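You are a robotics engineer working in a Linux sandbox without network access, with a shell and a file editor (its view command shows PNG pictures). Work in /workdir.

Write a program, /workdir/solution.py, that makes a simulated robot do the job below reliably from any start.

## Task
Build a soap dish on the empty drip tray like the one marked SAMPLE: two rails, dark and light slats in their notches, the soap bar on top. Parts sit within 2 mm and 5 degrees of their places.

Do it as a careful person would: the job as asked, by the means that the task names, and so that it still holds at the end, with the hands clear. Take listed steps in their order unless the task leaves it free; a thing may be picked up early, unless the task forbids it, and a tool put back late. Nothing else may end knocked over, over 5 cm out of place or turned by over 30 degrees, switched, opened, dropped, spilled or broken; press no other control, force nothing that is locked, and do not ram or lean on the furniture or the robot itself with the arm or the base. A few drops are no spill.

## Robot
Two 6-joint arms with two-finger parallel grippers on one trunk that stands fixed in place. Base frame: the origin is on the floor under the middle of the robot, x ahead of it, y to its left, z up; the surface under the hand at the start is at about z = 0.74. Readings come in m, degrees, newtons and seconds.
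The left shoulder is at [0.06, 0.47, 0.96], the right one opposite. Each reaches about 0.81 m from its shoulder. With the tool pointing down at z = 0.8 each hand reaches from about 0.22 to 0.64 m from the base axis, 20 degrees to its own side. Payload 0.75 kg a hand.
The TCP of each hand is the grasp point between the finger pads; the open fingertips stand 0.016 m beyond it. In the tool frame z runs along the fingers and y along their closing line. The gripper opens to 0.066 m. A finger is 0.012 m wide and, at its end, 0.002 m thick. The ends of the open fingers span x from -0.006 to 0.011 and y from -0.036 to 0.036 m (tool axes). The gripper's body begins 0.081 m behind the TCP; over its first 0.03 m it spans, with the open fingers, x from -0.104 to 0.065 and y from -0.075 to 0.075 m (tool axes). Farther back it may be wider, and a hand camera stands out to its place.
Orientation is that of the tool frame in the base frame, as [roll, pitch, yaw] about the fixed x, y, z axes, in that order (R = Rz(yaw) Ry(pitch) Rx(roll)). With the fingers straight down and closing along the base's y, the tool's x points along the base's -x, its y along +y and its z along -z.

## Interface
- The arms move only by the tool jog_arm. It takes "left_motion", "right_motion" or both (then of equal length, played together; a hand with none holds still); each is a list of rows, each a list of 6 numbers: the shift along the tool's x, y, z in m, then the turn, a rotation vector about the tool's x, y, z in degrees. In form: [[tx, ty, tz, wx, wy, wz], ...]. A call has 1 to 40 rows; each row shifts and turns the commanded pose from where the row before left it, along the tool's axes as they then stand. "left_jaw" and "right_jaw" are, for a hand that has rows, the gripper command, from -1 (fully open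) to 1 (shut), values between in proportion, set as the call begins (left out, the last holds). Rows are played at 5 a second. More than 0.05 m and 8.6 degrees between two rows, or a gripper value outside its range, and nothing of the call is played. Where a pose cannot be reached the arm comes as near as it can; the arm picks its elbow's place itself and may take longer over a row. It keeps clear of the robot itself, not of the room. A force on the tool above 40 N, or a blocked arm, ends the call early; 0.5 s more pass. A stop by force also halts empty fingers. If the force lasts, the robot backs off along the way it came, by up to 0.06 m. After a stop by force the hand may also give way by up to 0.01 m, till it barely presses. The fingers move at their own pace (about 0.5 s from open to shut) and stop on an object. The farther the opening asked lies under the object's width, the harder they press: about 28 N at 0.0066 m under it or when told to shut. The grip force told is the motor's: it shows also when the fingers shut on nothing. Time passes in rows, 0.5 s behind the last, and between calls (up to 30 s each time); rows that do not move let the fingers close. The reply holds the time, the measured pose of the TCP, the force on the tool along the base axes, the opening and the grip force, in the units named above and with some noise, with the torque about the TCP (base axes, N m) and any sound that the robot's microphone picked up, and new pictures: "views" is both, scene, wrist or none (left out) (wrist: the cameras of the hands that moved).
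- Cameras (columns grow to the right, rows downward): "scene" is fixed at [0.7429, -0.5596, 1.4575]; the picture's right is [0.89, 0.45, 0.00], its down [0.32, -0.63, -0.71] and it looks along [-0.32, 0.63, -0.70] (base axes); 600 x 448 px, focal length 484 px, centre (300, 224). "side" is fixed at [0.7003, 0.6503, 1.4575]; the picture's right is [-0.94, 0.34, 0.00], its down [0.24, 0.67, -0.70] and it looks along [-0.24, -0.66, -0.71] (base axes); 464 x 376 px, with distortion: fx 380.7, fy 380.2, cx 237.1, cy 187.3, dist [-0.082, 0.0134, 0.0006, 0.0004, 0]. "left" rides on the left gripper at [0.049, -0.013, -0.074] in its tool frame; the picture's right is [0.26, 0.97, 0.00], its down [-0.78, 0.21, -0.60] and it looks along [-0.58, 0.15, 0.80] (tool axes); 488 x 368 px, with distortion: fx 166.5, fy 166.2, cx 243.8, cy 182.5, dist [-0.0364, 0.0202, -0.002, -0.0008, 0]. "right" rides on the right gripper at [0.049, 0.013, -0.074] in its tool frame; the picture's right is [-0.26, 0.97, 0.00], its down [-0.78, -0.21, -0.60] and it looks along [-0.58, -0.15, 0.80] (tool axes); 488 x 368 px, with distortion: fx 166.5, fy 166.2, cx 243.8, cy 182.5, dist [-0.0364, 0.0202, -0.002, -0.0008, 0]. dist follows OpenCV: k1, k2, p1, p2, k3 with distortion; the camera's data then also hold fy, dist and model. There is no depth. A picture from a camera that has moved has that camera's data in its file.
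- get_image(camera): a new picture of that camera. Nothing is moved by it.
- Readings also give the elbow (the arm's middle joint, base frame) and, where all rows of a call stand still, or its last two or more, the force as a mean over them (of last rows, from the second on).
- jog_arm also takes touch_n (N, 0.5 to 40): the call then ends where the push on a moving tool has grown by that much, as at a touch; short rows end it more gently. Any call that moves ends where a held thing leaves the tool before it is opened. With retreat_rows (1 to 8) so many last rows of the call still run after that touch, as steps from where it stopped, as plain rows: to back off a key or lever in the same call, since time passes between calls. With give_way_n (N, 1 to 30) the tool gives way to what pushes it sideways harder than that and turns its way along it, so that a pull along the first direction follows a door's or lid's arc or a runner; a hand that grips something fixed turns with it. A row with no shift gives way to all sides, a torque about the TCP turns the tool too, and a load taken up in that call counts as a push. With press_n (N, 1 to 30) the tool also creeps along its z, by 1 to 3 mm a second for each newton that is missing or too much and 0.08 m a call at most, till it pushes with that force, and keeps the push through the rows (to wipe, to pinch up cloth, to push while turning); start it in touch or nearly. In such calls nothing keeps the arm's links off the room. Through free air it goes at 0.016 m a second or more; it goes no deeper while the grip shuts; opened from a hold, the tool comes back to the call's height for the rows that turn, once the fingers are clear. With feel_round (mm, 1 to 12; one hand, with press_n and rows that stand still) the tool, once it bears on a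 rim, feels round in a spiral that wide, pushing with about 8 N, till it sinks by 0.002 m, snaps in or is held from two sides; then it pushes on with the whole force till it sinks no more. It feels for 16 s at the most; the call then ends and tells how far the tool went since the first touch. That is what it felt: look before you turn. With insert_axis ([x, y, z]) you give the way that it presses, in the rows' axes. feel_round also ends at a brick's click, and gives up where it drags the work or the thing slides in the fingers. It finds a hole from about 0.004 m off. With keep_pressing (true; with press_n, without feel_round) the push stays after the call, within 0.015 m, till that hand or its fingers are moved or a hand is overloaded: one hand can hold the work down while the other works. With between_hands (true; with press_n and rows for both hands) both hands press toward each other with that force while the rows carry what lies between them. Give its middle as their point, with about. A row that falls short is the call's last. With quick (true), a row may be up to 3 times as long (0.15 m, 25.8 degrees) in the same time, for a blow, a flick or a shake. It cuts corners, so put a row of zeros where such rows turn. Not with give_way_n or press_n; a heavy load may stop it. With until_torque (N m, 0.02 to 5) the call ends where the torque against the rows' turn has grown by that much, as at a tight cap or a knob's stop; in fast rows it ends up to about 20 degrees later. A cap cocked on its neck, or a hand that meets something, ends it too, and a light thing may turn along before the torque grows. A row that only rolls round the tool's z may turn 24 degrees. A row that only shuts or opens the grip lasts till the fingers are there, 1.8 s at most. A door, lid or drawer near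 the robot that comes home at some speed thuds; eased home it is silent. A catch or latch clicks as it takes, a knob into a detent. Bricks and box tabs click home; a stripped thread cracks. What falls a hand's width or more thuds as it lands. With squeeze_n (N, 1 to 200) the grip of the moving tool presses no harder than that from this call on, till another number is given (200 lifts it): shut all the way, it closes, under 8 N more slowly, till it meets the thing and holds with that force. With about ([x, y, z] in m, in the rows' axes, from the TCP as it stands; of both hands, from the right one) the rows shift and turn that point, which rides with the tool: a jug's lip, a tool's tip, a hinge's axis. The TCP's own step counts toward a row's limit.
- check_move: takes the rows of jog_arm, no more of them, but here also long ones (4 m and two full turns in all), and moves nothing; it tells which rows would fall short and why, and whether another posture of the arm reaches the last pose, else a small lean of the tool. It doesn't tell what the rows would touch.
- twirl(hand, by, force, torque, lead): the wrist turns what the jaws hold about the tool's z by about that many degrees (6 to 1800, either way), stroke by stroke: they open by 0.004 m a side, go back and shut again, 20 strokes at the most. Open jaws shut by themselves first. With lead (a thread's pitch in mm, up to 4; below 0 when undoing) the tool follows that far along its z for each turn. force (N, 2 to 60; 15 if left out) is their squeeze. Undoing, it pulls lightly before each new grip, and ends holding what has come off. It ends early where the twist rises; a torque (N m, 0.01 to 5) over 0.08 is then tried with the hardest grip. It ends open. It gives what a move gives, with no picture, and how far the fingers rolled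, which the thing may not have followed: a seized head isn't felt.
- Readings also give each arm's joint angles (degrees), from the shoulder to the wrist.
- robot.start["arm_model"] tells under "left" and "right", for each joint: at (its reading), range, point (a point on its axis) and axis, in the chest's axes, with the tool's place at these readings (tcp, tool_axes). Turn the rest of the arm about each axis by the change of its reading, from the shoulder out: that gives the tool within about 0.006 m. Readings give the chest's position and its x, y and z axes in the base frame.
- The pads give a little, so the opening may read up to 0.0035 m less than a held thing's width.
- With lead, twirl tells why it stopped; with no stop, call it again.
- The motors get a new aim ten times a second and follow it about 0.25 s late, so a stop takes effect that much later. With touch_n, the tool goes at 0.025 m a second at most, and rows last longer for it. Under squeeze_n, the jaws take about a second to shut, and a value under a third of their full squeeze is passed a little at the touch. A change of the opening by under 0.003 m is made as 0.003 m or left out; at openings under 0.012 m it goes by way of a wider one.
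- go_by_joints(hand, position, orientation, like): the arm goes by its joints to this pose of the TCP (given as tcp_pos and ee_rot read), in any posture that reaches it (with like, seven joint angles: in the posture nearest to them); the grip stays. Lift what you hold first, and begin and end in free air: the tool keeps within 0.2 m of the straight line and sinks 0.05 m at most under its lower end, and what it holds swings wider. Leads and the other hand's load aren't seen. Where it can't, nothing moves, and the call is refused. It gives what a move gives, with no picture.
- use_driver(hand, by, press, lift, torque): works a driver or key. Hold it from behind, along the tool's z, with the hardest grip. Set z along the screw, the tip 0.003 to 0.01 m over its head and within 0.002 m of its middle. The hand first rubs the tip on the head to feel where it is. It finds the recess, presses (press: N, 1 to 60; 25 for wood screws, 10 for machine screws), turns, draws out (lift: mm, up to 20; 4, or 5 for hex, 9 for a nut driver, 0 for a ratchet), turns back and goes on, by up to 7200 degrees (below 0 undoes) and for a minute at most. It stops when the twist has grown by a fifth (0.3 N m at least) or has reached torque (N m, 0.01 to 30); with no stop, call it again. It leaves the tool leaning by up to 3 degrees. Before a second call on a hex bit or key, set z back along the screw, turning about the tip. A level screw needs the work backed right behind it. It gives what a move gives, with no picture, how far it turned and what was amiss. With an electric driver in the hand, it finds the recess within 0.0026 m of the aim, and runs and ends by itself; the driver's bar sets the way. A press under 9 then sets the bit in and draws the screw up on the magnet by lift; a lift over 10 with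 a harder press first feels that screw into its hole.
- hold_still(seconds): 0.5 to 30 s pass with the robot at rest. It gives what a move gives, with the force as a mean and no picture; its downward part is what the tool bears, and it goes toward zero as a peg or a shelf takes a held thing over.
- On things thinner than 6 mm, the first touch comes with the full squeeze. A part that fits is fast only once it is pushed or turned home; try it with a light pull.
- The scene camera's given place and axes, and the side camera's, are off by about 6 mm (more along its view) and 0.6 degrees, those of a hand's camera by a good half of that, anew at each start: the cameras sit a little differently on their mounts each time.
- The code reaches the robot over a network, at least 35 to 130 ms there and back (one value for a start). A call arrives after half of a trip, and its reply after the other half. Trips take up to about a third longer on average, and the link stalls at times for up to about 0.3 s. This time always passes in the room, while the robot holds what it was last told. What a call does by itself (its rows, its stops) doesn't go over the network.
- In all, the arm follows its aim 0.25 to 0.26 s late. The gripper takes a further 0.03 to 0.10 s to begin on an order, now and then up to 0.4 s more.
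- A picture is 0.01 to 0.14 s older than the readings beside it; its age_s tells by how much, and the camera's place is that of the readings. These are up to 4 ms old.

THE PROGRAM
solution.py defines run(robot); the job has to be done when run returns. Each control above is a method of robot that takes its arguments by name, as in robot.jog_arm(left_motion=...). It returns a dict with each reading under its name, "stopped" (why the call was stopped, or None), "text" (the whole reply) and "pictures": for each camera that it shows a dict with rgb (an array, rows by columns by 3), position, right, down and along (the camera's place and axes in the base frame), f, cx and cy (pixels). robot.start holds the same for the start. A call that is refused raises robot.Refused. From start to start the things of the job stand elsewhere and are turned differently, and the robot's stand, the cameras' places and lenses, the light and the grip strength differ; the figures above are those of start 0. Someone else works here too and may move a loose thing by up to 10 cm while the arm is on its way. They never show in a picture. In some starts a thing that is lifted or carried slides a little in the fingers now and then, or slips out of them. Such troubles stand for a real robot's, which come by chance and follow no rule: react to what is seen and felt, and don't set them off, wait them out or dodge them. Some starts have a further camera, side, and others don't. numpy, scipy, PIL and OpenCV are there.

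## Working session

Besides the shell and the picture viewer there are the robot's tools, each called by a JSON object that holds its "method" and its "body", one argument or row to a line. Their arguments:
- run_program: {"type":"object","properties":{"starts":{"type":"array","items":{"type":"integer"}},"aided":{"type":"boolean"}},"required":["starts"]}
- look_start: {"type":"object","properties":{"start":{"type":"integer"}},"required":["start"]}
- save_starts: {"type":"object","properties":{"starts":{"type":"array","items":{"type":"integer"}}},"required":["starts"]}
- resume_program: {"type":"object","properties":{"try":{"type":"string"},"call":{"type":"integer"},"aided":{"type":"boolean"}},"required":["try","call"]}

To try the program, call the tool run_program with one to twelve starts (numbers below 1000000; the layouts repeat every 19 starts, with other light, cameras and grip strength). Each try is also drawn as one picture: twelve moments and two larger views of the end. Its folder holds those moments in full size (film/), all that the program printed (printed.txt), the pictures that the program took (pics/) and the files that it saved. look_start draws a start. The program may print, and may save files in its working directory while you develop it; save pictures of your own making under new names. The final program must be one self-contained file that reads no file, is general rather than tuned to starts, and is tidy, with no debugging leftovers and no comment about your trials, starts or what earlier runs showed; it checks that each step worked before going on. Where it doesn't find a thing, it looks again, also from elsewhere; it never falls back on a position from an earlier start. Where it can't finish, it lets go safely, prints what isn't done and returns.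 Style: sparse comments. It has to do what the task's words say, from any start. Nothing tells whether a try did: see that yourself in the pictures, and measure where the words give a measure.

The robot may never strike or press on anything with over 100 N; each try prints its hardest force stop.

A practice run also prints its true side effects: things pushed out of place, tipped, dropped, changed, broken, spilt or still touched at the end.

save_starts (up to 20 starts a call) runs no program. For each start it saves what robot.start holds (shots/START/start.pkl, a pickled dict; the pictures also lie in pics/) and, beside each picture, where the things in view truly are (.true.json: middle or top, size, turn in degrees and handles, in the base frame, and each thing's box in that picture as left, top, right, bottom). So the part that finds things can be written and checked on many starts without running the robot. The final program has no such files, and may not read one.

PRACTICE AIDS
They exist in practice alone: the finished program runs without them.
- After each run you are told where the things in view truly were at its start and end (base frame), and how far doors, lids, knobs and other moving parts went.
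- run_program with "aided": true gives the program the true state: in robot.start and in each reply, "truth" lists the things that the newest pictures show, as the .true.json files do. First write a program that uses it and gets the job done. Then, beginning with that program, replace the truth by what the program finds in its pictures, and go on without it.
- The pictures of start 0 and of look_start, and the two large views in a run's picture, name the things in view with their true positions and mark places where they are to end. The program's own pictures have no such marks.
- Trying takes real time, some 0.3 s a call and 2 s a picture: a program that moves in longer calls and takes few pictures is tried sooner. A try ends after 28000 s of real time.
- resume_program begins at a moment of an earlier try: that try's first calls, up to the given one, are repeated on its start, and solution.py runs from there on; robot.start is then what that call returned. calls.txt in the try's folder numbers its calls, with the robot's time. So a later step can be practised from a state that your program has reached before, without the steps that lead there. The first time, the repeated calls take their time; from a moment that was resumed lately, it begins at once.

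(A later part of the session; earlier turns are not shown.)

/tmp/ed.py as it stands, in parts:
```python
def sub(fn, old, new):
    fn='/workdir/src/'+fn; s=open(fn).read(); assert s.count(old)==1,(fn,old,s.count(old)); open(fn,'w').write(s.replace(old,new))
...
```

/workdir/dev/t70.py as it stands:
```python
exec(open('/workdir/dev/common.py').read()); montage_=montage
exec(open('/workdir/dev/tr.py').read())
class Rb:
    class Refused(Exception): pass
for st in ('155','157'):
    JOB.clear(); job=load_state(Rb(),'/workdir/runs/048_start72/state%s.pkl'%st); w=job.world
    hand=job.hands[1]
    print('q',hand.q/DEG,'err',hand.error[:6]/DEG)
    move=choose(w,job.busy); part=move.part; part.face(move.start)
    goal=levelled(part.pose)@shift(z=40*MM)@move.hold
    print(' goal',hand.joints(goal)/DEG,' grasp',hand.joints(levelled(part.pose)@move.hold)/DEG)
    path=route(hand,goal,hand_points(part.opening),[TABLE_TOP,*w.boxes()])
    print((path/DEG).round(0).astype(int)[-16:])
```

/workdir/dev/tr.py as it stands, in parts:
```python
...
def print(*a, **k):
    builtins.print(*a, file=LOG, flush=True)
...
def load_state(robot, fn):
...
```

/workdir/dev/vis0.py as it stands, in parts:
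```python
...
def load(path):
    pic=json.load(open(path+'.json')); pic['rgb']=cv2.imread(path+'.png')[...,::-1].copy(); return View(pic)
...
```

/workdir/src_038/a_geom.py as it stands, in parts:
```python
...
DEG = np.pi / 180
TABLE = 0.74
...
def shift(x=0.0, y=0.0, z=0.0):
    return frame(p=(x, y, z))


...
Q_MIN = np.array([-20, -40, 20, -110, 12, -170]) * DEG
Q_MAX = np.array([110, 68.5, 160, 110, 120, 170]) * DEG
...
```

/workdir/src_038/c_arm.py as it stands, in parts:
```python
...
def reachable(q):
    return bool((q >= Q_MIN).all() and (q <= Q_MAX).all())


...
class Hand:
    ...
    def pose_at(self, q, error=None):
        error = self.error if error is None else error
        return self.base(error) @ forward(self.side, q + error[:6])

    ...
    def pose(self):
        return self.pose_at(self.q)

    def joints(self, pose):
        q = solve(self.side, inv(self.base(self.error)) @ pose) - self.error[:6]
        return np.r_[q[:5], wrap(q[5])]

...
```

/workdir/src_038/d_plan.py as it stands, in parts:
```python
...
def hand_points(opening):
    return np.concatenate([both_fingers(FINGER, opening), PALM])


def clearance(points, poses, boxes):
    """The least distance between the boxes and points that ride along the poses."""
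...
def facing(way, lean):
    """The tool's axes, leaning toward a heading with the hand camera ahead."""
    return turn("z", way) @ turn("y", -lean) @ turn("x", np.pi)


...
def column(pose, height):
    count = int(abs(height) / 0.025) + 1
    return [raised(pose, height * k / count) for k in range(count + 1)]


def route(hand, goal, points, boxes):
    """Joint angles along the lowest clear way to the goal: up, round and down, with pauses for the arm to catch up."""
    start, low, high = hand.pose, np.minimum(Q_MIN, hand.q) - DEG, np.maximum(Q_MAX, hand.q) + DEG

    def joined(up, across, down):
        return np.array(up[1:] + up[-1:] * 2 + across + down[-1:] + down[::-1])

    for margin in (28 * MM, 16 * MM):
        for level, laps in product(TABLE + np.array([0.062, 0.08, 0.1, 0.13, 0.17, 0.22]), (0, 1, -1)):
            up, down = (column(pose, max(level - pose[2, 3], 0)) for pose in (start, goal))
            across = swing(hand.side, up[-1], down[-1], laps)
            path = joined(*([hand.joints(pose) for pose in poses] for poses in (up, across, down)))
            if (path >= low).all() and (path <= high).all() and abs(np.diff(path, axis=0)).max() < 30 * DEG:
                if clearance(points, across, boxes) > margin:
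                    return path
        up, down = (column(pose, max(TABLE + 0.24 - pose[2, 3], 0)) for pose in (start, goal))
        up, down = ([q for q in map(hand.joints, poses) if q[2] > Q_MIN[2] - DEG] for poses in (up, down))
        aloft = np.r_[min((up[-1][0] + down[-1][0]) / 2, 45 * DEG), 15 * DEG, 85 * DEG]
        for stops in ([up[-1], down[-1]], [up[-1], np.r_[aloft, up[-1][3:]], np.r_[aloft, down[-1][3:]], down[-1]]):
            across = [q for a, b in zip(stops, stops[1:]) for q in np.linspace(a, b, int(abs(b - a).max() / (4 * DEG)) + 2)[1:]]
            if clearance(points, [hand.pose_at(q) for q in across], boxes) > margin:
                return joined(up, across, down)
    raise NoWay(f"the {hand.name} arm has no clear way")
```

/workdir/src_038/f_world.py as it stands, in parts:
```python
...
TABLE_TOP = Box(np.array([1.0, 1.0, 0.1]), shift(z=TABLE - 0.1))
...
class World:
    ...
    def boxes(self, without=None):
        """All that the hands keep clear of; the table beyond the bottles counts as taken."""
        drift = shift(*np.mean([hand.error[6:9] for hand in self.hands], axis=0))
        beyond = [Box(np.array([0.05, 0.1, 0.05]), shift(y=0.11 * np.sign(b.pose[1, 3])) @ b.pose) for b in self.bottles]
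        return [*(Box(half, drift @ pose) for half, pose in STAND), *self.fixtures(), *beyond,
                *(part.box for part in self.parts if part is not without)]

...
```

```bash
cd /workdir && cat src/h_job.py
```

```text
# ---------------------------------------------------------------- the job

LOOSE = spread(5, 5, 5, 4, 4, 4)
ON_TABLE = spread(1e3, 1e3, 0.5, 0.5, 0.3, 1e3)
IN_FINGERS = spread(2.5, 0.5, 2, 0.7, 4, 0.7)
SLID = spread(10, 0.5, 4, 0.7, 15, 0.7)
RESTING = spread(4, 4, 0.3, 0.3, 0.3, 2)
SNUG = spread(1, 1, 1.5, 1.5, 1.5, 0.7)
ASKEW = spread(2, 2, 2.5, 10, 3, 1.5)
# How far (mm) the lower edge of a tipped part stands off its place when the part is midway in the gap.
MIDWAY = {RAIL: 0.5, SLAT: 1.2}
# How far (mm) along, across and above its place a part may seem that has dropped in: at once, and after many strokes.
HOME = {RAIL: ((2, 3.2, 2.6), (2.2, 3.5, 4.5)), SLAT: ((4, 1.9, 1.7), (4, 2.4, 2.6))}
# Ways to slide a part over its place: mm along it, mm across it, degrees round it.
STROKES = [[(0, -4, 0), (0, -1, 0)], [(3, -1, 0)], [(-3, -1, 0)], [(0, 3, 0), (0, -4, 0), (0, -1, 0)], [(4.5, -1, 0)], [(-4.5, -1, 0)],
           [(0, 0, 2), (0, 0, -2), (0, 0, 0)]]
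# Spots to look at, from the tray: ahead, toward the hand's side, and the bearing to look from.
SWEEP = [(0.09, 0.16, 15), (-0.02, 0.16, 20), (-0.13, 0.16, 20), (-0.24, 0.14, 25)]
WIDER = [(-0.3, 0.02, 0), (-0.15, 0.0, -20), (-0.3, 0.27, 0), (-0.12, 0.29, -15), (0.07, 0.28, -10), (0.1, 0.05, -10)]


class Job:
    def __init__(self, robot):
        self.robot = robot
        self.hands = [Hand(robot, name) for name in SIDE]
        self.world = World(self.hands)
        self.busy = None
        self.surveyed = self.upset = self.disturbed = False
        self.postures = (0,)

    # ------------------------------------------------------------ moving

    def travel(self, hand, goal, opening=None):
        if self.busy not in (None, hand):
            self.park(self.busy)
        self.busy = hand
        if hand.adrift:
            hand.anchor()
        points = hand_points(max(hand.gap, opening or 0))
        if hand.load:
            points = np.concatenate([points, apply(inv(hand.hold), hand.load.skeleton)])
        unknown = 55 * MM if self.surveyed and self.world.missing() else 0
        floor = TABLE_TOP._replace(pose=raised(TABLE_TOP.pose, unknown))
        hand.follow(route(hand, goal, points, [floor, *self.world.boxes(hand.load)]), opening, rest=2)

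    def park(self, hand):
        self.travel(hand, shift(0.29, 0.4 * hand.side, 0.98) @ facing(np.pi, 0))
        self.busy = None

    def looks(self, hand, shots):
        """Views of targets, each given as for `viewpoint`; those that the hand cannot get to are left out."""
        for shot in shots:
            with suppress(NoWay):
                self.travel(hand, viewpoint(self.world, hand, *shot), OPEN)
                yield hand.look()

    # ------------------------------------------------------------ looking

    def overviews(self):
        """Views of the whole table: the first ones, new ones with the arms out of the way, then the hands' own."""
        fixed = [name for name in self.robot.start["pictures"] if name not in SIDE]
        yield [View(self.robot.start["pictures"][name]) for name in fixed]
        for hand in self.hands:
            self.park(hand)
        yield [View(self.robot.get_image(camera=name)["pictures"][name]) for name in fixed]
        for hand, x in product(self.hands, (0.55, 0.7)):
            yield self.looks(hand, [(np.array([x, 0.03 * hand.side, TABLE]), 0, 0, 0.28, 44 * DEG)])

    def survey(self):
        world = self.world
        for views in self.overviews():
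            for view in views:
                world.note_overview(view)
            if world.tray is not None and world.sample:
                break
        else:
            raise Trouble("the empty tray and the sample cannot both be found")
        trace("world")
        self.park(self.hands[1])
        for hand in self.hands:
            self.calibrate(hand)
            for bearing in (-10, 20, -35):
                if not world.pattern:
                    for view in self.looks(hand, [(world.sample.pose[:3, 3], bearing * DEG, 0, 0.15, 44 * DEG)]):
                        world.read_sample(view)
            for view in self.sweep(hand, SWEEP):
                trace("sweep", hand, view)
                world.note_bottles(view)
                world.note_parts(view)
        trace("world")
        if not world.pattern:
            raise Trouble("the sample's slats cannot be told apart")
        world.weed()
        self.surveyed = True

    def sweep(self, hand, spots):
        x, y = self.world.tray[:2, 3]
        return self.looks(hand, [(np.array([x + ahead, y + aside * hand.side, TABLE]), bearing * DEG, 0, 0.19, 44 * DEG)
                                 for ahead, aside, bearing in spots])

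    def rummage(self, hand, spot):
        """Looks at a spot from three sides, for parts on the table and for such as lie on other things."""
        views = []
        for view in self.looks(hand, [(spot, bearing * DEG, 0, 0.14, 33 * DEG) for bearing in (5, -45, 45)]):
            if np.linalg.norm(spot - self.world.tray[:3, 3]) < 0.12:
                self.see_tray(hand, view)
            views.append(view)
            self.world.note_parts(view, self.postures)
            yield
        if len(views) > 1:
            self.world.note_strays(views, spot)
            yield

    def lookouts(self):
        """The steps of a search: where the part was lost, the tray, then the whole table."""
        hands = sorted(self.hands, key=lambda hand: hand is not self.busy)
        for lost in self.world.ghosts[-1:]:
            near = self.world.tray if apart(lost, self.world.tray) < 0.08 else lost
            yield from self.rummage(hands[0], np.r_[near[:2, 3], TABLE + 10 * MM])
        yield from self.rummage(hands[self.world.setbacks % 2 == 0], self.world.tray[:3, 3])
        for spots, hand in product((SWEEP, WIDER), hands):
            for view in self.sweep(hand, spots):
                trace("sweep", None, view)
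                yield self.world.note_parts(view, self.postures)

    def search(self):
        for _ in self.lookouts():
            if not self.world.missing(CERTAIN):
                break
        self.world.weed()
        trace("world")
        if self.world.missing():
            self.postures = range(4)
            raise Trouble(f"a {' and a '.join(self.world.missing())} part cannot be found")

    def see_tray(self, hand, view, afar=0):
        """Corrects the arm's readings and the view's pose by the tray and what is fitted into it."""
        world = self.world
        fitted = [seat for seat in world.seated if seat.kind != "soap"]
        others = [part.body for part in world.parts if not part.seat or part.shape is SOAP]
        fit = None if afar else align(view, EMPTY_TRAY + fitted, world.tray, spread(2, 2, 2, 0.7, 0.7, 0.7), others)
        if not fit or fit.agree < 0.65:
            rough = spread(6, 6, 4, 2, 2, 2) * max(afar, 1)
            fit = fit_tray(view, EMPTY_TRAY + fitted, world.tray, rough, others, inv(world.tray) @ view.pose)
        trace("see", hand, view)
        if fit.agree > 0.65:
            hand.learn(view, fit, world.tray, spread(0.2, 0.2, 0.2, 0.12, 0.12, 0.12))
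            view.pose = world.tray @ inv(fit.pose) @ view.pose
        trace("tray", hand, view, fit)
        return fit.agree > 0.65

    def calibrate(self, hand):
        good, middle = 0, self.world.tray[:3, 3]
        for view in self.looks(hand, [(middle, bearing * DEG, spin * DEG, 0.13)
                                      for bearing, spin in ((-15, 0), (-45, 35), (40, -15), (-25, 30), (20, 20), (0, -20))]):
            if not good:
                view.blocked[:] = 0
                hand.mount = find_mount(view, hand.mount, hand.gap)
                trace("mount", hand, hand.gap, hand.mount[:3, 3] / MM)
                hand.place(view)
            good += self.see_tray(hand, view, 1 if good else 1.8)
            if good == 3:
                break
        if not good:
            raise Trouble(f"the {hand.name} hand's camera does not find the tray")

    def see_part(self, hand, part, sigma):
        """Measures a part from just above; one that lies on the table also tells the hand its height and tilt."""
        view, flat, others = hand.look(), part.on_table, self.world.around(part)
        if not flat and apart(part.pose, self.world.tray) < 0.08:
            self.see_tray(hand, view)
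            hand.place(view)
        fit = locate(view, part.model, part.pose, sigma if flat else np.maximum(sigma, ASKEW), others)
        trace("held", hand, view, fit, part)
        if fit.agree < 0.4:
            if not any(other.load for other in self.hands):
                self.lose(part, part.pose)
            raise Trouble(f"the {part.kind} part is not where it was seen")
        part.pose, part.merit = fit.pose, max(part.merit, CERTAIN)
        if flat:
            fit = align(view, part.model, fit.pose, LOOSE, others, reach=2)
            pose = hand.learn(view, fit, on_table(*fit.pose[:2, 3], heading(fit.pose), part.half[2]), ON_TABLE) @ fit.pose
            part.pose = on_table(*pose[:2, 3], heading(pose), part.half[2])

    def see_held(self, hand, tray=False):
        """Measures how the load sits in the fingers; they fix all but its slide and its pitch."""
        view, part = hand.look(), hand.load
        part.pose = hand.pose @ inv(hand.hold)
        if tray and not self.see_tray(hand, view) and self.world.setbacks < 3:
            self.disturbed = True
            raise Trouble("the dish is not as it was left")
        tool, pivot, others = view.pose @ inv(hand.mount), shift(*apply(hand.hold, TIP)), self.world.around(part)
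        guess = tool @ inv(squared(hand.hold))
        fit = align(view, part.model, guess, IN_FINGERS, others, pivot, reach=8)
        if fit.agree < 0.65:
            if not hand.holds():
                raise Trouble(f"the {part.kind} part has left the fingers")
            slid = locate(view, part.model, guess, SLID, others, pivot, 2500)
            fit = slid if slid.agree > fit.agree + 0.1 else fit
        trace("held", hand, view, fit, part)
        hand.hold = inv(fit.pose if fit.agree > 0.35 else guess) @ tool
        part.pose = hand.pose @ inv(hand.hold)

    def check_seat(self, views, part):
        """A part that the views show out of its place counts as loose again."""
        place, others = part.pose, self.world.around(part)
        fit = fit_views(views, part.model, place, RESTING if part.shape is SOAP else SNUG, others)
        trace("seat", self.busy, views[-1], fit, part)
        if fit.agree < 0.8:
            rival = max((fit_views(views, part.model, raised(place, 2 * MM) @ turn("x", roll * DEG), ASKEW, others, 900)
                         for roll in (-22, 0, 22)), key=lambda fit: fit.agree)
            fit = rival if rival.agree > fit.agree + 0.13 else fit
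            trace("seat", self.busy, views[-1], fit, part)
        if fit.agree < 0.55:
            self.lose(part, place, fallen=True)
            print(f"A {part.kind} part is not seen in its place; looking for it.")
        elif not in_place(part, log(inv(place) @ fit.pose)):
            part.lay(fit.pose)
            part.seat, part.misses = None, part.misses + 1
            print(f"A {part.kind} part sits badly; setting it again.")

    def inspect(self, hand):
        """Checks the parts on top, and those under them too if the dish as a whole looks wrong."""
        views, sound, middle = [], False, raised(self.world.tray, 10 * MM)[:3, 3]
        for view in self.looks(hand, [(middle, bearing * DEG, 0, 0.085) for bearing in (-40, 35)]):
            sound |= self.see_tray(hand, view)
            views.append(view)
        if not views:
            raise Trouble("the dish cannot be inspected")
        for _ in range(1 if sound else 3):
            for part in self.world.exposed():
                self.check_seat(views, part)
        self.disturbed = False

    # ------------------------------------------------------------ handling

    def close_on(self, hand, part, hold, stance):
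        """Steers the fingers round a part by their camera and shuts them; `stance` gives the pose to go by."""
        self.travel(hand, stance(part.pose) @ shift(z=40 * MM) @ hold, part.opening)
        self.see_part(hand, part, spread(7, 4, 2, 0.7, 0.7, 3) if part.on_table else LOOSE)
        hand.settle(stance(part.pose) @ shift(z=15 * MM) @ hold, (3, 2, 3), step=8 * MM)
        self.see_part(hand, part, spread(2, 2, 1.5, 0.5, 0.5, 1))
        hand.settle(stance(part.pose) @ hold, (1.8, 1.8, 1.2))
        trace("down", hand, stance(part.pose) @ hold)
        hand.grip(0)
        trace("shut", hand, stance(part.pose) @ hold)
        if abs(hand.gap + 1 * MM - 2 * part.half[1]) > 3 * MM + 0.08 * part.half[1]:
            hand.grip(max(part.opening, min(hand.gap + 8 * MM, OPEN)))
            if not any(other.load for other in self.hands):
                self.lose(part, part.pose, fallen=True)
            raise Trouble(f"the fingers missed the {part.kind} part")
        hand.load, hand.hold = part, inv(stance(part.pose)) @ hand.pose

    def pick(self, move):
        """A part is drawn out of its gap along the fingers' tilt, so that what it drags up falls back into its place."""
        hand, part = move.hand, move.part
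        part.face(move.start)
        part.moves += 1
        self.disturbed |= not part.on_table
        self.close_on(hand, part, move.hold, levelled)
        if not part.on_table:
            tilt = (hand.pose @ inv(squared(hand.hold)))[:3, 2]
            hand.go(shift(*tilt * 18 * MM) @ hand.pose, step=3 * MM)
        hand.go(raised(hand.pose, 30 * MM), step=10 * MM)
        self.see_held(hand)

    def release(self, hand):
        boxes = [part.box for part in self.world.parts if part.shape is hand.load.shape and part is not hand.load]
        least, *wider = 2 * hand.load.half[1] + np.array([7, 9, 12]) * MM
        roomy = [opening for opening in wider if clearance(both_fingers(FINGER, opening), [hand.pose], boxes) > 3 * MM]
        hand.grip(min(max(roomy, default=least), OPEN))
        hand.load = hand.hold = None
        hand.go(raised(hand.pose, 12 * MM), raised(hand.pose, 35 * MM), step=8 * MM)

    def put_down(self, hand):
        """A part that hangs askew in the fingers meets the table with one end, which turns it level."""
        part, settings = hand.load, all_settings(self.world, hand.load.kind)
        for most in np.array([42, 34, 20]) * DEG:
            _, goal = resting_place(self.world, settings, hand, part, squared(hand.hold, most))
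            if goal is not None:
                break
        else:
            raise Trouble(f"there is no room for the {part.kind} part")
        trace("stage", hand, goal)
        askew = 1.5 * part.half[0] * max(lean_of(hand.hold) - most, 0)
        self.travel(hand, raised(goal, 25 * MM + askew) @ squared(hand.hold, most))
        self.see_held(hand)
        hold = squared(hand.hold, most)
        hand.settle(raised(goal, 6 * MM + askew) @ hold, (4, 4, 2), step=8 * MM)
        hand.go(raised(goal, -2.5 * MM) @ hold)
        part.pose = on_table(*(hand.pose @ inv(hold))[:2, 3], heading(goal), part.half[2])
        hand.ease()
        self.release(hand)

    def hand_over(self, giver):
        """The other hand takes a toppled part from the side, which turns it by a quarter."""
        part, taker = giver.load, next(hand for hand in self.hands if hand is not giver)
        place, quarter, hold = meeting(self.world, giver, taker, part)
        trace("meeting", giver, place[:3, 3] / MM, heading(place) / DEG, roll_of(place) / DEG)
        self.travel(giver, place @ giver.hold)
        self.see_held(giver)
        giver.ease()
        self.busy, quarters = taker, part.quarters
        part.pose = part.pose @ turn("x", quarter * np.pi / 2) @ turn("z", np.pi)
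        part.quarters = (quarter - quarters) % 4
        try:
            self.close_on(taker, part, hold, lambda pose: pose)
        except Trouble:
            part.quarters = quarters
            raise
        giver.grip(min(giver.gap + 20 * MM, OPEN))
        giver.load, self.busy = None, giver
        giver.go(giver.pose @ shift(z=-50 * MM), step=10 * MM)
        self.park(giver)
        self.see_held(taker)
        return taker

    def offset(self, setting, x, y, z, yaw=0.0):
        """The tool's pose with its load that far (mm, degrees) from the place; y leads away from the lower edge."""
        shape, sign = SHAPES[setting.seat.kind], np.sign(setting.roll)
        lead = SOAP.half[2] * min(abs(setting.roll), 10.5 * DEG) if shape is SOAP else MIDWAY[shape] * MM
        return (setting.goal @ shift(x * MM, (y * MM + lead) * sign, z * MM) @ turn("z", yaw * DEG * sign)
                @ tipped(shape, setting.roll) @ setting.hand.hold)

    def offset_now(self, setting):
        tip = [apply(inv(setting.goal) @ tool, TIP) for tool in (setting.hand.pose, self.offset(setting, 0, 0, 0))]
        return (tip[0] - tip[1]) / MM * [1, np.sign(setting.roll), 1]

    def check_hold(self, setting):
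        hand, shape = setting.hand, setting.hand.load.shape
        along, _, height = apply(hand.hold, TIP) - [setting.along, 0, shape.half[2] - DEPTH[shape]]
        pitch = lean_of(hand.hold) - setting.lean
        if abs(along) > 5.5 * MM or not -4 * MM < height < 5 * MM or abs(pitch) > 9 * DEG:
            raise Trouble(f"the {hand.load.kind} part has slid in the fingers")

    def hover(self, setting, x, y, z):
        hand = setting.hand
        self.check_hold(setting)
        self.travel(hand, self.offset(setting, x, y, z + 18))
        self.see_held(hand, tray=True)
        self.check_hold(setting)
        trace("refit", hand, setting.roll / DEG, as_held(setting).roll / DEG)
        setting, self.disturbed = as_held(setting), True
        hand.settle(self.offset(setting, x, y, z + 3), (2.5, 2.5, 2.5), step=6 * MM)
        self.see_held(hand, tray=True)
        hand.settle(self.offset(setting, x, y, z), (2, 1.5, 2))
        return setting

    def slide_home(self, setting):
        """The part's lower edge is set down in the gap; pressed lightly, it slides to and fro till it drops."""
        hand = setting.hand
        hand.go(self.offset(setting, 0, 3, 5), step=2 * MM)
        trace("step", hand, self, setting)
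        x, y, z = self.offset_now(setting)
        for count, stroke in enumerate(STROKES):
            for depth, way in ((4, [(x, y, 0), *stroke]), (3, None)):
                hand.go(*(self.offset(setting, x, y, z - depth, yaw) for x, y, yaw in way or [(x, min(y, 0) - 0.5, 0)]), step=1.5 * MM)
                trace("step", hand, self, setting)
                x, y, z = self.offset_now(setting)
                if (np.array([abs(x), abs(y), z]) > HOME[hand.load.shape][count >= 3]).any():
                    break
            else:
                return True
        return False

    def straighten(self, setting):
        """A part that went in well tipped may stick so; the loosened fingers push its top upright."""
        hand, shape = setting.hand, setting.hand.load.shape
        x, _, z = self.offset_now(setting)
        upright = (2 * shape.half[2] - DEPTH[shape]) / MM * np.sin(abs(setting.roll)) - MIDWAY[shape] + 0.5
        hand.grip(hand.gap + 3.2 * MM)
        trace("probe", hand, "loosened %.1f" % (hand.gap / MM), hand.load)
        with suppress(Trouble):
            hand.go(self.offset(setting, x, min(upright, 4.5), min(z, 2)), step=1.5 * MM, rest=2)
        trace("step", hand, self, setting)

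    def work_in(self, setting):
        hand = setting.hand
        for _ in range(3):
            held = self.hover(setting, 0, 3, 13)
            if self.slide_home(held):
                if abs(held.roll) > 14 * DEG:
                    self.straighten(held)
                return self.release(hand)
            hand.go(raised(hand.pose, 20 * MM))
        raise Trouble(f"the {hand.load.kind} part does not go into its place")

    def set_soap(self, setting):
        """The fingers first open just so far that the bar settles flat and midway between them."""
        hand, setting = setting.hand, self.hover(setting, 0, 0, 4)
        for allowed in np.arange(0.5, 1.3, 0.1):
            hand.settle(self.offset(setting, 0, 0, 1.5), (allowed - 0.1, allowed - 0.1, 1.2), tries=6)
            self.see_held(hand, tray=True)
            trace("step", hand, self, setting)
            x, y, z = self.offset_now(setting)
            if np.hypot(x, y) < allowed and z < 3:
                break
        hand.grip(hand.gap + 3.2 * MM)
        trace("probe", hand, "loosened %.1f" % (hand.gap / MM), hand.load)
        self.release(hand)

    def carry_out(self, move):
        hand, part, setting = move.hand, move.part, move.setting
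        trace("move", hand, move)
        turn_over = part.quarters and part.on_table
        self.pick(move)
        if not setting:
            return self.put_down(self.hand_over(hand) if turn_over else hand)
        (self.set_soap if part.shape is SOAP else self.work_in)(setting)
        part.pose, part.seat = setting.goal, setting.seat
        self.inspect(hand)
        if part in self.world.parts and part.seat:
            self.world.setbacks = 0

    # ------------------------------------------------------------ the whole

    def lose(self, part, where, fallen=False):
        self.world.forget(part)
        self.world.ghosts.append(where)
        self.disturbed |= apart(where, self.world.tray) < 0.15
        if fallen:
            self.postures = range(4)

    def back_off(self):
        """After a trouble: finds out whether the load is still held, and gets clear."""
        for hand in self.hands:
            if hand.load and not hand.holds():
                self.lose(hand.load, hand.pose, fallen=True)
                hand.load = None
        hand = self.busy
        with suppress(Trouble):
            if hand and any(other.load and other is not hand for other in self.hands):
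                hand.go(hand.pose @ shift(z=-40 * MM), opening=hand.gap + 5 * MM, step=10 * MM)
            elif hand and (hand.adrift or hand.pose[2, 3] < TABLE + 0.06):
                hand.go(raised(hand.pose, 25 * MM), step=8 * MM)
        self.upset = False

    def step(self):
        """Does what comes next; true once the dish is complete."""
        world = self.world
        holder = next((hand for hand in self.hands if hand.load), None)
        if self.upset:
            self.back_off()
        elif not self.surveyed:
            self.survey()
        elif holder:
            self.put_down(holder)
        elif world.missing():
            self.search()
        elif self.disturbed:
            self.inspect(self.busy or self.hands[0])
        elif world.open_seats():
            self.carry_out(choose(world, self.busy))
        else:
            return True
        return False

    def build(self):
        for _ in range(90):
            try:
                if self.step():
                    return
            except Trouble as trouble:
                trace("TROUBLE", None, trouble)
                self.upset = True
                self.world.setbacks += 1
                if self.world.setbacks > 8:
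                    raise
                print(f"Trying again, as {trouble}.")
            trace("state")
        raise Trouble("the parts do not stay in their places")

    def withdraw(self):
        """Lays down what is still held and takes the hands away."""
        for hand in self.hands:
            for _ in range(2):
                with suppress(Trouble):
                    if hand.load:
                        self.back_off()
                    if hand.load:
                        self.put_down(hand)
            if hand.load:
                with suppress(Trouble):
                    hand.play([raised(hand.aim, -0.2)], touch_n=10)
                with suppress(Trouble):
                    self.release(hand)
        with suppress(Trouble):
            self.back_off()
            if self.busy:
                self.park(self.busy)

    def undone(self):
        if not self.world.pattern:
            return "the whole dish"
        left = Counter(seat.kind for seats in self.world.empty_seats() for seat in seats)
        return ", ".join(f"{count} x {kind}" for kind, count in left.items()) or "the last check"


def run(robot):
    job = Job(robot)
    try:
        job.build()
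        print("The soap dish is built.")
    except Exception as trouble:
        print(f"Stopped because {trouble}. Not done: {job.undone()}.")
    job.withdraw()
```

```bash
cd /workdir && cat > /tmp/e1.py <<'E'
exec(open('/tmp/ed.py').read())
sub('src/d_plan.py','''        up, down = (column(pose, max(TABLE + 0.24 - pose[2, 3], 0)) for pose in (start, goal))
        up, down = ([q for q in map(hand.joints, poses) if q[2] > Q_MIN[2] - DEG] for poses in (up, down))
''','''        up, down = ascent(hand, start), ascent(hand, goal)
''')
sub('src/d_plan.py','''def route(hand, goal''','''def ascent(hand, pose):
    """Joint angles from the pose up into free air, as far as the arm is long; a joint that meets its limit stays there."""
    first, *above = np.unwrap([hand.joints(higher) for higher in column(pose, max(TABLE + 0.24 - pose[2, 3], 0))], axis=0)
    return [first, *(np.clip(q, np.minimum(Q_MIN, first), np.maximum(Q_MAX, first)) for q in above if q[2] > Q_MIN[2] - DEG)]


def route(hand, goal''')
E
cat /tmp/ed.py; python3 /tmp/e1.py; cat dev/common.py | head -30; dev/build.sh dev/tr.py dev/x4.py; python3 dev/t70.py
python3 - <<'E'
import pickle,glob
f=sorted(glob.glob('/workdir/shots/*/start.pkl'))[0]
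s=pickle.load(open(f,'rb'))
m=s['arm_model']['right']
print(m.keys() if isinstance(m,dict) else type(m))
for j in (m['joints'] if 'joints' in m else []): print(j['range'])
E
```

```text
def sub(fn, old, new):
    fn='/workdir/src/'+fn; s=open(fn).read(); assert s.count(old)==1,(fn,old,s.count(old)); open(fn,'w').write(s.replace(old,new))
def cut(fn, a, b, new):
    fn='/workdir/src/'+fn; s=open(fn).read(); assert s.count(a)==1,(fn,a,s.count(a)); i=s.index(a); j=s.index(b,i+1) if b else len(s); open(fn,'w').write(s[:i]+new+s[j:])
import sys,pickle,json,time,glob,os
for f in sorted(glob.glob('/workdir/src/[%s]_*.py'%os.environ.get('SRC','a-z'))): exec(compile(open(f).read(),f,'exec'))
np.set_printoptions(precision=2,suppress=True,linewidth=170)
U=np.array([1e3]*3+[1/DEG]*3)
def draw(v,items,sc=2,box=None,mask=False):
    im=(255*(v.rgb[...,::-1]/255.)**0.8).astype(np.uint8)
    if mask: im[...,0]=np.where(v.blocked>0,np.minimum(im[...,0].astype(int)+70,255),im[...,0])
    im=cv2.resize(im,None,fx=sc,fy=sc,interpolation=cv2.INTER_CUBIC).copy()
    for i,(kd,T) in enumerate(items):
        P=visible(v,alone(kd),T,[x for k,x in enumerate(items) if k!=i],2).points
        for u in v.project(apply(T,P)): cv2.circle(im,tuple(((u+.5)*sc-.5).round().astype(int)),0 if sc<3 else 1,[(0,0,255),(0,255,255),(255,0,255),(0,255,0)][i%4],-1)
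    return im if box is None else im[box[1]*sc:box[3]*sc,box[0]*sc:box[2]*sc]
def montage(ims,cols,fn='/workdir/dev/z.png'):
    H=max(i.shape[0] for i in ims);W=max(i.shape[1] for i in ims); rows=(len(ims)+cols-1)//cols
    M=np.zeros((rows*H,cols*W,3),np.uint8)
    for k,i in enumerate(ims): M[k//cols*H:k//cols*H+i.shape[0],k%cols*W:k%cols*W+i.shape[1]]=i
    cv2.imwrite(fn,M)
def readpose(r,h): return frame(Rotation.from_euler('xyz',r[h+'_ee_rot'],degrees=True).as_matrix(),r[h+'_tcp_pos'])
q [  48.4   48.3   66.   -31.3   45.7 -116.5] err [-0.4  0.1 -0.1  2.   1.5 -0.8]
 goal [ 60.9  37.6  91.1  26.5  24.  164.4]  grasp [ 60.9  42.6  91.   32.3  19.9 158.1]
[[  56   29   68   -1   56 -160]
 [  57   28   71    2   55 -164]
 [  58   27   73    5   53 -168]
 [  59   25   75    8   52 -172]
 [  60   24   77   11   50 -176]
 [  61   23   79   14   49 -180]
 [  61   23   79   14   49 -180]
 [  61   23   79   14   49 -180]
 [  61   24   82   14   45  179]
 [  61   25   84   15   42  178]
 [  61   27   86   17   39  176]
 [  61   28   88   18   35  174]
 [  61   30   89   20   32  172]
 [  61   33   90   22   29  170]
 [  61   35   91   24   27  167]
 [  61   38   91   27   24  164]]
q [  60.7   20.3   74.1    9.8   54.  -174.5] err [-0.4  0.1 -0.1  2.   1.5 -0.8]
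 goal [ 60.9  37.6  91.1  26.5  24.  164.4]  grasp [ 60.9  42.6  91.   32.3  19.9 158.1]
[[  61   20   74   10   54 -174]
 [  61   20   74   10   54 -174]
 [  61   20   74   10   54 -174]
 [  61   22   77   12   51 -177]
 [  61   23   79   14   49 -180]
 [  61   23   79   14   49 -180]
 [  61   23   79   14   49 -180]
 [  61   24   82   14   45  179]
 [  61   25   84   15   42  178]
 [  61   27   86   17   39  176]
 [  61   28   88   18   35  174]
 [  61   30   89   20   32  172]
 [  61   33   90   22   29  170]
 [  61   35   91   24   27  167]
 [  61   38   91   27   24  164]]
dict_keys(['at', 'range', 'point', 'axis', 'slides', 'tcp', 'tool_axes'])Traceback (most recent call last):
  File "/tmp/e1.py", line 2, in <module>
    sub('src/d_plan.py','''        up, down = (column(pose, max(TABLE + 0.24 - pose[2, 3], 0)) for pose in (start, goal))
    ~~~^^^^^^^^^^^^^^^^^^^^^^^^^^^^^^^^^^^^^^^^^^^^^^^^^^^^^^^^^^^^^^^^^^^^^^^^^^^^^^^^^^^^^^^^^^^^^^^^^^^^^^^^^^^^^^^^^^
            up, down = ([q for q in map(hand.joints, poses) if q[2] > Q_MIN[2] - DEG] for poses in (up, down))
            ^^^^^^^^^^^^^^^^^^^^^^^^^^^^^^^^^^^^^^^^^^^^^^^^^^^^^^^^^^^^^^^^^^^^^^^^^^^^^^^^^^^^^^^^^^^^^^^^^^
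    ''','''        up, down = ascent(hand, start), ascent(hand, goal)
    ^^^^^^^^^^^^^^^^^^^^^^^^^^^^^^^^^^^^^^^^^^^^^^^^^^^^^^^^^^^^^^^^^
    ''')
    ^^^^
  File "<string>", line 2, in sub
FileNotFoundError: [Errno 2] No such file or directory: '/workdir/src/src/d_plan.py'
```

```bash
cd /workdir && sed -i "s#'src/d_plan.py'#'d_plan.py'#" /tmp/e1.py && python3 /tmp/e1.py && python3 dev/t70.py | tail -22
cat > dev/t71.py <<'E'
exec(open('/workdir/dev/common.py').read()); montage_=montage
exec(open('/workdir/dev/tr.py').read())
class Rb:
    class Refused(Exception): pass
s=pickle.load(open(sorted(glob.glob('/workdir/shots/*/start.pkl'))[0],'rb')); print(s['arm_model']['right']['range'])
JOB.clear(); job=load_state(Rb(),'/workdir/runs/048_start72/state155.pkl'); w=job.world
rng=np.random.default_rng(0); n=bad=no=0; worst=1
def rnd(hand):
    while True:
        p=shift(rng.uniform(.3,.66),rng.uniform(-.25,.25),TABLE+rng.uniform(.06,.15))@facing(rng.uniform(-np.pi,np.pi),rng.uniform(0,42)*DEG)
        if reachable(hand.joints(p)) and clearance(hand_points(.03),[p],[TABLE_TOP,*w.boxes()])>.02: return p
for k in range(400):
    hand=job.hands[k%2]; hand.q=hand.joints(rnd(hand)); goal=rnd(hand); n+=1
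    try: path=route(hand,goal,hand_points(.03),[TABLE_TOP,*w.boxes()])
    except NoWay: no+=1; continue
    full=np.vstack([hand.q,path])
    if (path<Q_MIN-1.01*DEG).any() or (path>Q_MAX+1.01*DEG).any() or abs(np.diff(full,axis=0)).max()>30*DEG: bad+=1; print((path/DEG).round().astype(int).min(0),(path/DEG).round().astype(int).max(0),abs(np.diff(full,axis=0)).max()/DEG)
    worst=min(worst,clearance(hand_points(.03),[hand.pose_at(q) for q in path],[TABLE_TOP,*w.boxes()]))
    assert np.allclose(path[-1],hand.joints(goal))
print(n,'bad',bad,'noway',no,'least clearance',worst)
E
python3 dev/t71.py
```

```text
 [ 61  30  89  20  32 170]
 [ 61  33  90  22  29 170]
 [ 61  35  91  24  27 167]
 [ 61  38  91  27  24 164]]
q [  60.7   20.3   74.1    9.8   54.  -174.5] err [-0.4  0.1 -0.1  2.   1.5 -0.8]
 goal [ 60.9  37.6  91.1  26.5  24.  164.4]  grasp [ 60.9  42.6  91.   32.3  19.9 158.1]
[[ 61  23  79  13  49 150]
 [ 61  23  79  13  49 154]
 [ 61  23  79  13  49 158]
 [ 61  23  79  13  49 162]
 [ 61  23  79  13  49 166]
 [ 61  23  79  14  49 170]
 [ 61  23  79  14  49 170]
 [ 61  23  79  14  49 170]
 [ 61  24  82  14  45 170]
 [ 61  25  84  15  42 170]
 [ 61  27  86  17  39 170]
 [ 61  28  88  18  35 170]
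 [ 61  30  89  20  32 170]
 [ 61  33  90  22  29 170]
 [ 61  35  91  24  27 167]
 [ 61  38  91  27  24 164]]
[[-175.0, 175.0], [-104.0, 70.0], [0.0, 0.0], [2.0, 178.0], [-175.0, 175.0], [-105.0, 126.0], [-175.0, 175.0]]
400 bad 0 noway 0 least clearance 0.020434513145600415
```

```bash
cd /workdir && cat src/f_world.py
```

```text
# ---------------------------------------------------------------- what is known of the table

TABLE_TOP = Box(np.array([1.0, 1.0, 0.1]), shift(z=TABLE - 0.1))
SAMPLE_BOXES = [Box(np.array([85, 85, 16]) * MM, shift(z=-24 * MM)), Box(np.array([80, 54, 20]) * MM, shift(z=10 * MM)),
                Box(SOAP.half, DISH[-1].pose)]
BOTTLE = np.array([25, 25, 50]) * MM
# The merits of a sighting that rule a part out, that do for a part which is missing, and that do by themselves.
GONE, LIKELY, CERTAIN = 0.1, 0.42, 0.66
NEARBY = spread(4, 4, 0.02, 0.02, 0.02, 2)


class Part:
    """`pose` is that of the part's outline with z up; within it the part is rolled over by `quarters`."""

    def __init__(self, merit, kind, pose):
        self.merit, self.kind, self.shape = merit, kind, SHAPES[kind]
        self.seat, self.moves, self.misses = None, 0, 0
        self.lay(pose)

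    def lay(self, pose):
        quarters = round(roll_of(pose) / (np.pi / 2))
        self.pose, self.quarters = pose @ turn("x", -quarters * np.pi / 2), quarters % (2 if self.shape is SOAP else 4)

    def face(self, like):
        if self.pose[:3, 0] @ like[:3, 0] < 0:
            self.pose, self.quarters = self.pose @ turn("z", np.pi), -self.quarters % 4

    @property
    def model(self):
        return alone(self.kind, self.quarters)

    @property
    def body(self):
        return placed(self.model, self.pose)[0]

    @property
    def half(self):
        return self.shape.half[[0, 2, 1]] if self.quarters % 2 else self.shape.half

    @property
    def box(self):
        return Box(self.half, self.pose)

    @property
    def skeleton(self):
        return cloud(lattice(self.half, (2, 2, 2)) / MM, 12)

    @property
    def on_table(self):
        return abs(self.pose[2, 3] - self.half[2] - TABLE) < 1 * MM and self.pose[2, 2] > 0.999

    @property
    def opening(self):
        return min(2 * self.half[1] + (16 * MM if self.on_table else 10 * MM), OPEN)


def overlap(a, b):
    return clearance(lattice(a.half * (0.7, 0.5, 0.5), (20, 3, 2)), [a.pose], [b.box]) < 8 * MM


def in_place(part, off):
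    if part.shape is SOAP:
        return np.hypot(*off[:2]) < (1.2 + 0.15 * part.misses) * MM and abs(off[2]) < 1.5 * MM and abs(off[3:]).max() < 3.5 * DEG
    return bool((abs(off) < spread(2.5, 2.5, 1.8, 9, 2.5, 3)).all())


class World:
    def __init__(self, hands):
        self.hands = hands
        self.tray = self.sample = None
        self.parts, self.bottles, self.ghosts = [], [], []
        self.tones = [[] for _ in range(5)]
        self.setbacks, self.dice = 0, np.random.default_rng(0)

    def whim(self):
        """A random cost, so that a move that keeps failing gives way to others."""
        return self.dice.uniform(0, min(max(self.setbacks - 1, 0), 3))

    @property
    def seated(self):
        return [part.seat for part in self.parts if part.seat]

    @property
    def loose(self):
        return [part for part in self.parts if not part.seat]

    @property
    def pattern(self):
        """The kinds of the sample's slats; None while one of them is in doubt."""
        tones = [np.median(values) + 0.22 if len(values) > 5 else 0 for values in self.tones]
        return ["dark" if tone < 0 else "light" for tone in tones] if min(map(abs, tones)) > 0.12 else None

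    def empty_seats(self):
        """The empty places, stage by stage."""
        return [[seat for seat in seats if not any(np.allclose(seat.pose, other.pose) for other in self.seated)]
                for seats in stages(self.pattern)]

    def open_seats(self):
        return next(filter(None, self.empty_seats()), [])

    def exposed(self):
        """The seated parts on which no other rests."""
        seated = [part for part in self.parts if part.seat]
        return [part for part in seated if not any(other.pose[2, 3] > part.pose[2, 3] + 4 * MM and clearance(
            other.skeleton, [other.pose], [part.box]) < 4 * MM for other in seated)]

    def needed(self):
        return Counter(seat.kind for seats in stages(self.pattern) for seat in seats)

    def missing(self, merit=LIKELY):
        return self.needed() - Counter(part.kind for part in self.parts if part.merit >= merit)

    def forget(self, part):
        self.parts = [other for other in self.parts if other is not part]

    def fixtures(self):
        boxes = [] if self.tray is None else [Box(SHAPES[kind].half, pose) for kind, pose in placed(EMPTY_TRAY, self.tray)]
        boxes += [Box(half, self.sample.pose @ at) for half, at in SAMPLE_BOXES] if self.sample else []
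        return boxes + [Box(BOTTLE, bottle.pose) for bottle in self.bottles]

    def boxes(self, without=None):
        """All that the hands keep clear of; the table beyond the bottles counts as taken."""
        drift = shift(*np.mean([hand.error[6:9] for hand in self.hands], axis=0))
        beyond = [Box(np.array([0.05, 0.1, 0.05]), shift(y=0.11 * np.sign(b.pose[1, 3])) @ b.pose) for b in self.bottles]
        return [*(Box(half, drift @ pose) for half, pose in STAND), *self.fixtures(), *beyond,
                *(part.box for part in self.parts if part is not without)]

    def around(self, part):
        """The bodies that may hide the part or lie behind it."""
        bodies = placed(EMPTY_TRAY, self.tray) + [other.body for other in self.parts if other is not part]
        return [body for body in bodies if apart(body.pose, part.pose) < 0.16]

    def note_overview(self, view):
        """Takes the tray's place from the first view that shows it, and sets later views right by it."""
        fit = find_tray(view)
        if fit and fit.agree > 0.6:
            self.tray = fit.pose if self.tray is None else self.tray
            view.pose = self.tray @ inv(nearer_end(fit.pose, self.tray)) @ view.pose
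        sample = find_sample(view)
        if sample and sample.merit > (self.sample.merit if self.sample else 0.2):
            self.sample = sample
        self.note_bottles(view)

    def read_sample(self, view):
        fit = fit_tray(view, DISH, self.sample.pose, spread(7, 7, 1, 0.5, 0.5, 4))
        trace("sample", None, view, fit)
        if fit.agree > 0.5:
            self.sample = self.sample._replace(pose=nearer_end(fit.pose, self.tray))
            self.tones = [old + new for old, new in zip(self.tones, slat_tones(view, self.sample.pose))]

    def note_bottles(self, view):
        for bottle in find_bottles(view):
            if all(apart(bottle.pose, other.pose) > 0.04 for other in self.bottles):
                self.bottles.append(bottle)

    def note_parts(self, view, postures=(0,)):
        """Brings the loose parts up to date; of two sightings at one spot the clearer one stays."""
        view = copy(view)
        view.blocked = view.blocked.copy()
        for half, pose in self.fixtures():
            view.block(apply(inv(view.pose) @ pose, lattice(half, (2, 2, 2))), 1)
        for part in self.loose:
            if apart(part.pose, view.pose) < 0.25 and view.shows(view.project(apply(part.pose, part.skeleton))).mean() > 0.9:
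                if part.on_table and sight(view, part.kind, part.body.pose, NEARBY, self.around(part), tries=200).merit < GONE:
                    self.forget(part)
        region = (np.linalg.norm(GRID - view.pose[:2, 3], axis=2) < 0.33) & (GRID[..., 0] > 0.22)
        for part in (Part(*sighting) for sighting in find_parts(view, region, postures)):
            rivals = [other for other in self.loose if overlap(part, other)]
            least = CERTAIN if any(apart(part.pose, ghost) < 0.03 for ghost in self.ghosts) else LIKELY
            if part.pose[0, 3] > 0.235 and part.merit > max([least, *(other.merit for other in rivals)]):
                part.moves = max([0, *(other.moves for other in rivals)])
                self.parts = [other for other in self.parts if other not in rivals] + [part]

    def note_strays(self, views, spot):
        for kind in self.missing(CERTAIN):
            doubtful = [part for part in self.loose if part.kind == kind and part.merit < CERTAIN]
            known = placed(EMPTY_TRAY, self.tray) + [part.body for part in self.parts if part not in doubtful]
            sighting = find_stray(views, kind, known, np.linalg.norm(GRID - spot[:2], axis=2) < 0.16)
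            trace("stray", None, views, kind, known, spot, sighting)
            if sighting and sighting.merit > 0.82 - 0.03 * self.setbacks:
                part = Part(*sighting)
                self.parts = [other for other in self.parts if other not in doubtful or not overlap(part, other)] + [part]
                for seat in self.open_seats():
                    place = nearer_end(self.tray @ seat.pose, part.pose)
                    if seat.kind == kind and not part.quarters and in_place(part, log(inv(place) @ part.pose)):
                        part.pose, part.seat = place, seat

    def weed(self):
        """Drops the doubtful sightings of kinds of which there are enough."""
        for part in sorted(self.loose, key=lambda part: part.merit):
            if part.merit < CERTAIN and sum(other.kind == part.kind for other in self.parts) > self.needed()[part.kind]:
                self.forget(part)
```

```bash
cd /workdir && dev/final.sh && cp solution.py dev/final_c.py && rm -rf src_049 && cp -r src src_049 && python3 -c "import ast;ast.parse(open('solution.py').read())" && grep -n "open(\|trace\|truth\b" solution.py | head
```

```text
unused globals ['run']
unused attributes set()
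1908 lines; longest 143 False False
681:    def learn(self, view, fit, truth, slack):
687:        self.error, self.doubt = kalman(self.error, doubt, lambda error: log(inv(self.pose_at(self.q, error) @ seen) @ truth), noise, 3)
```

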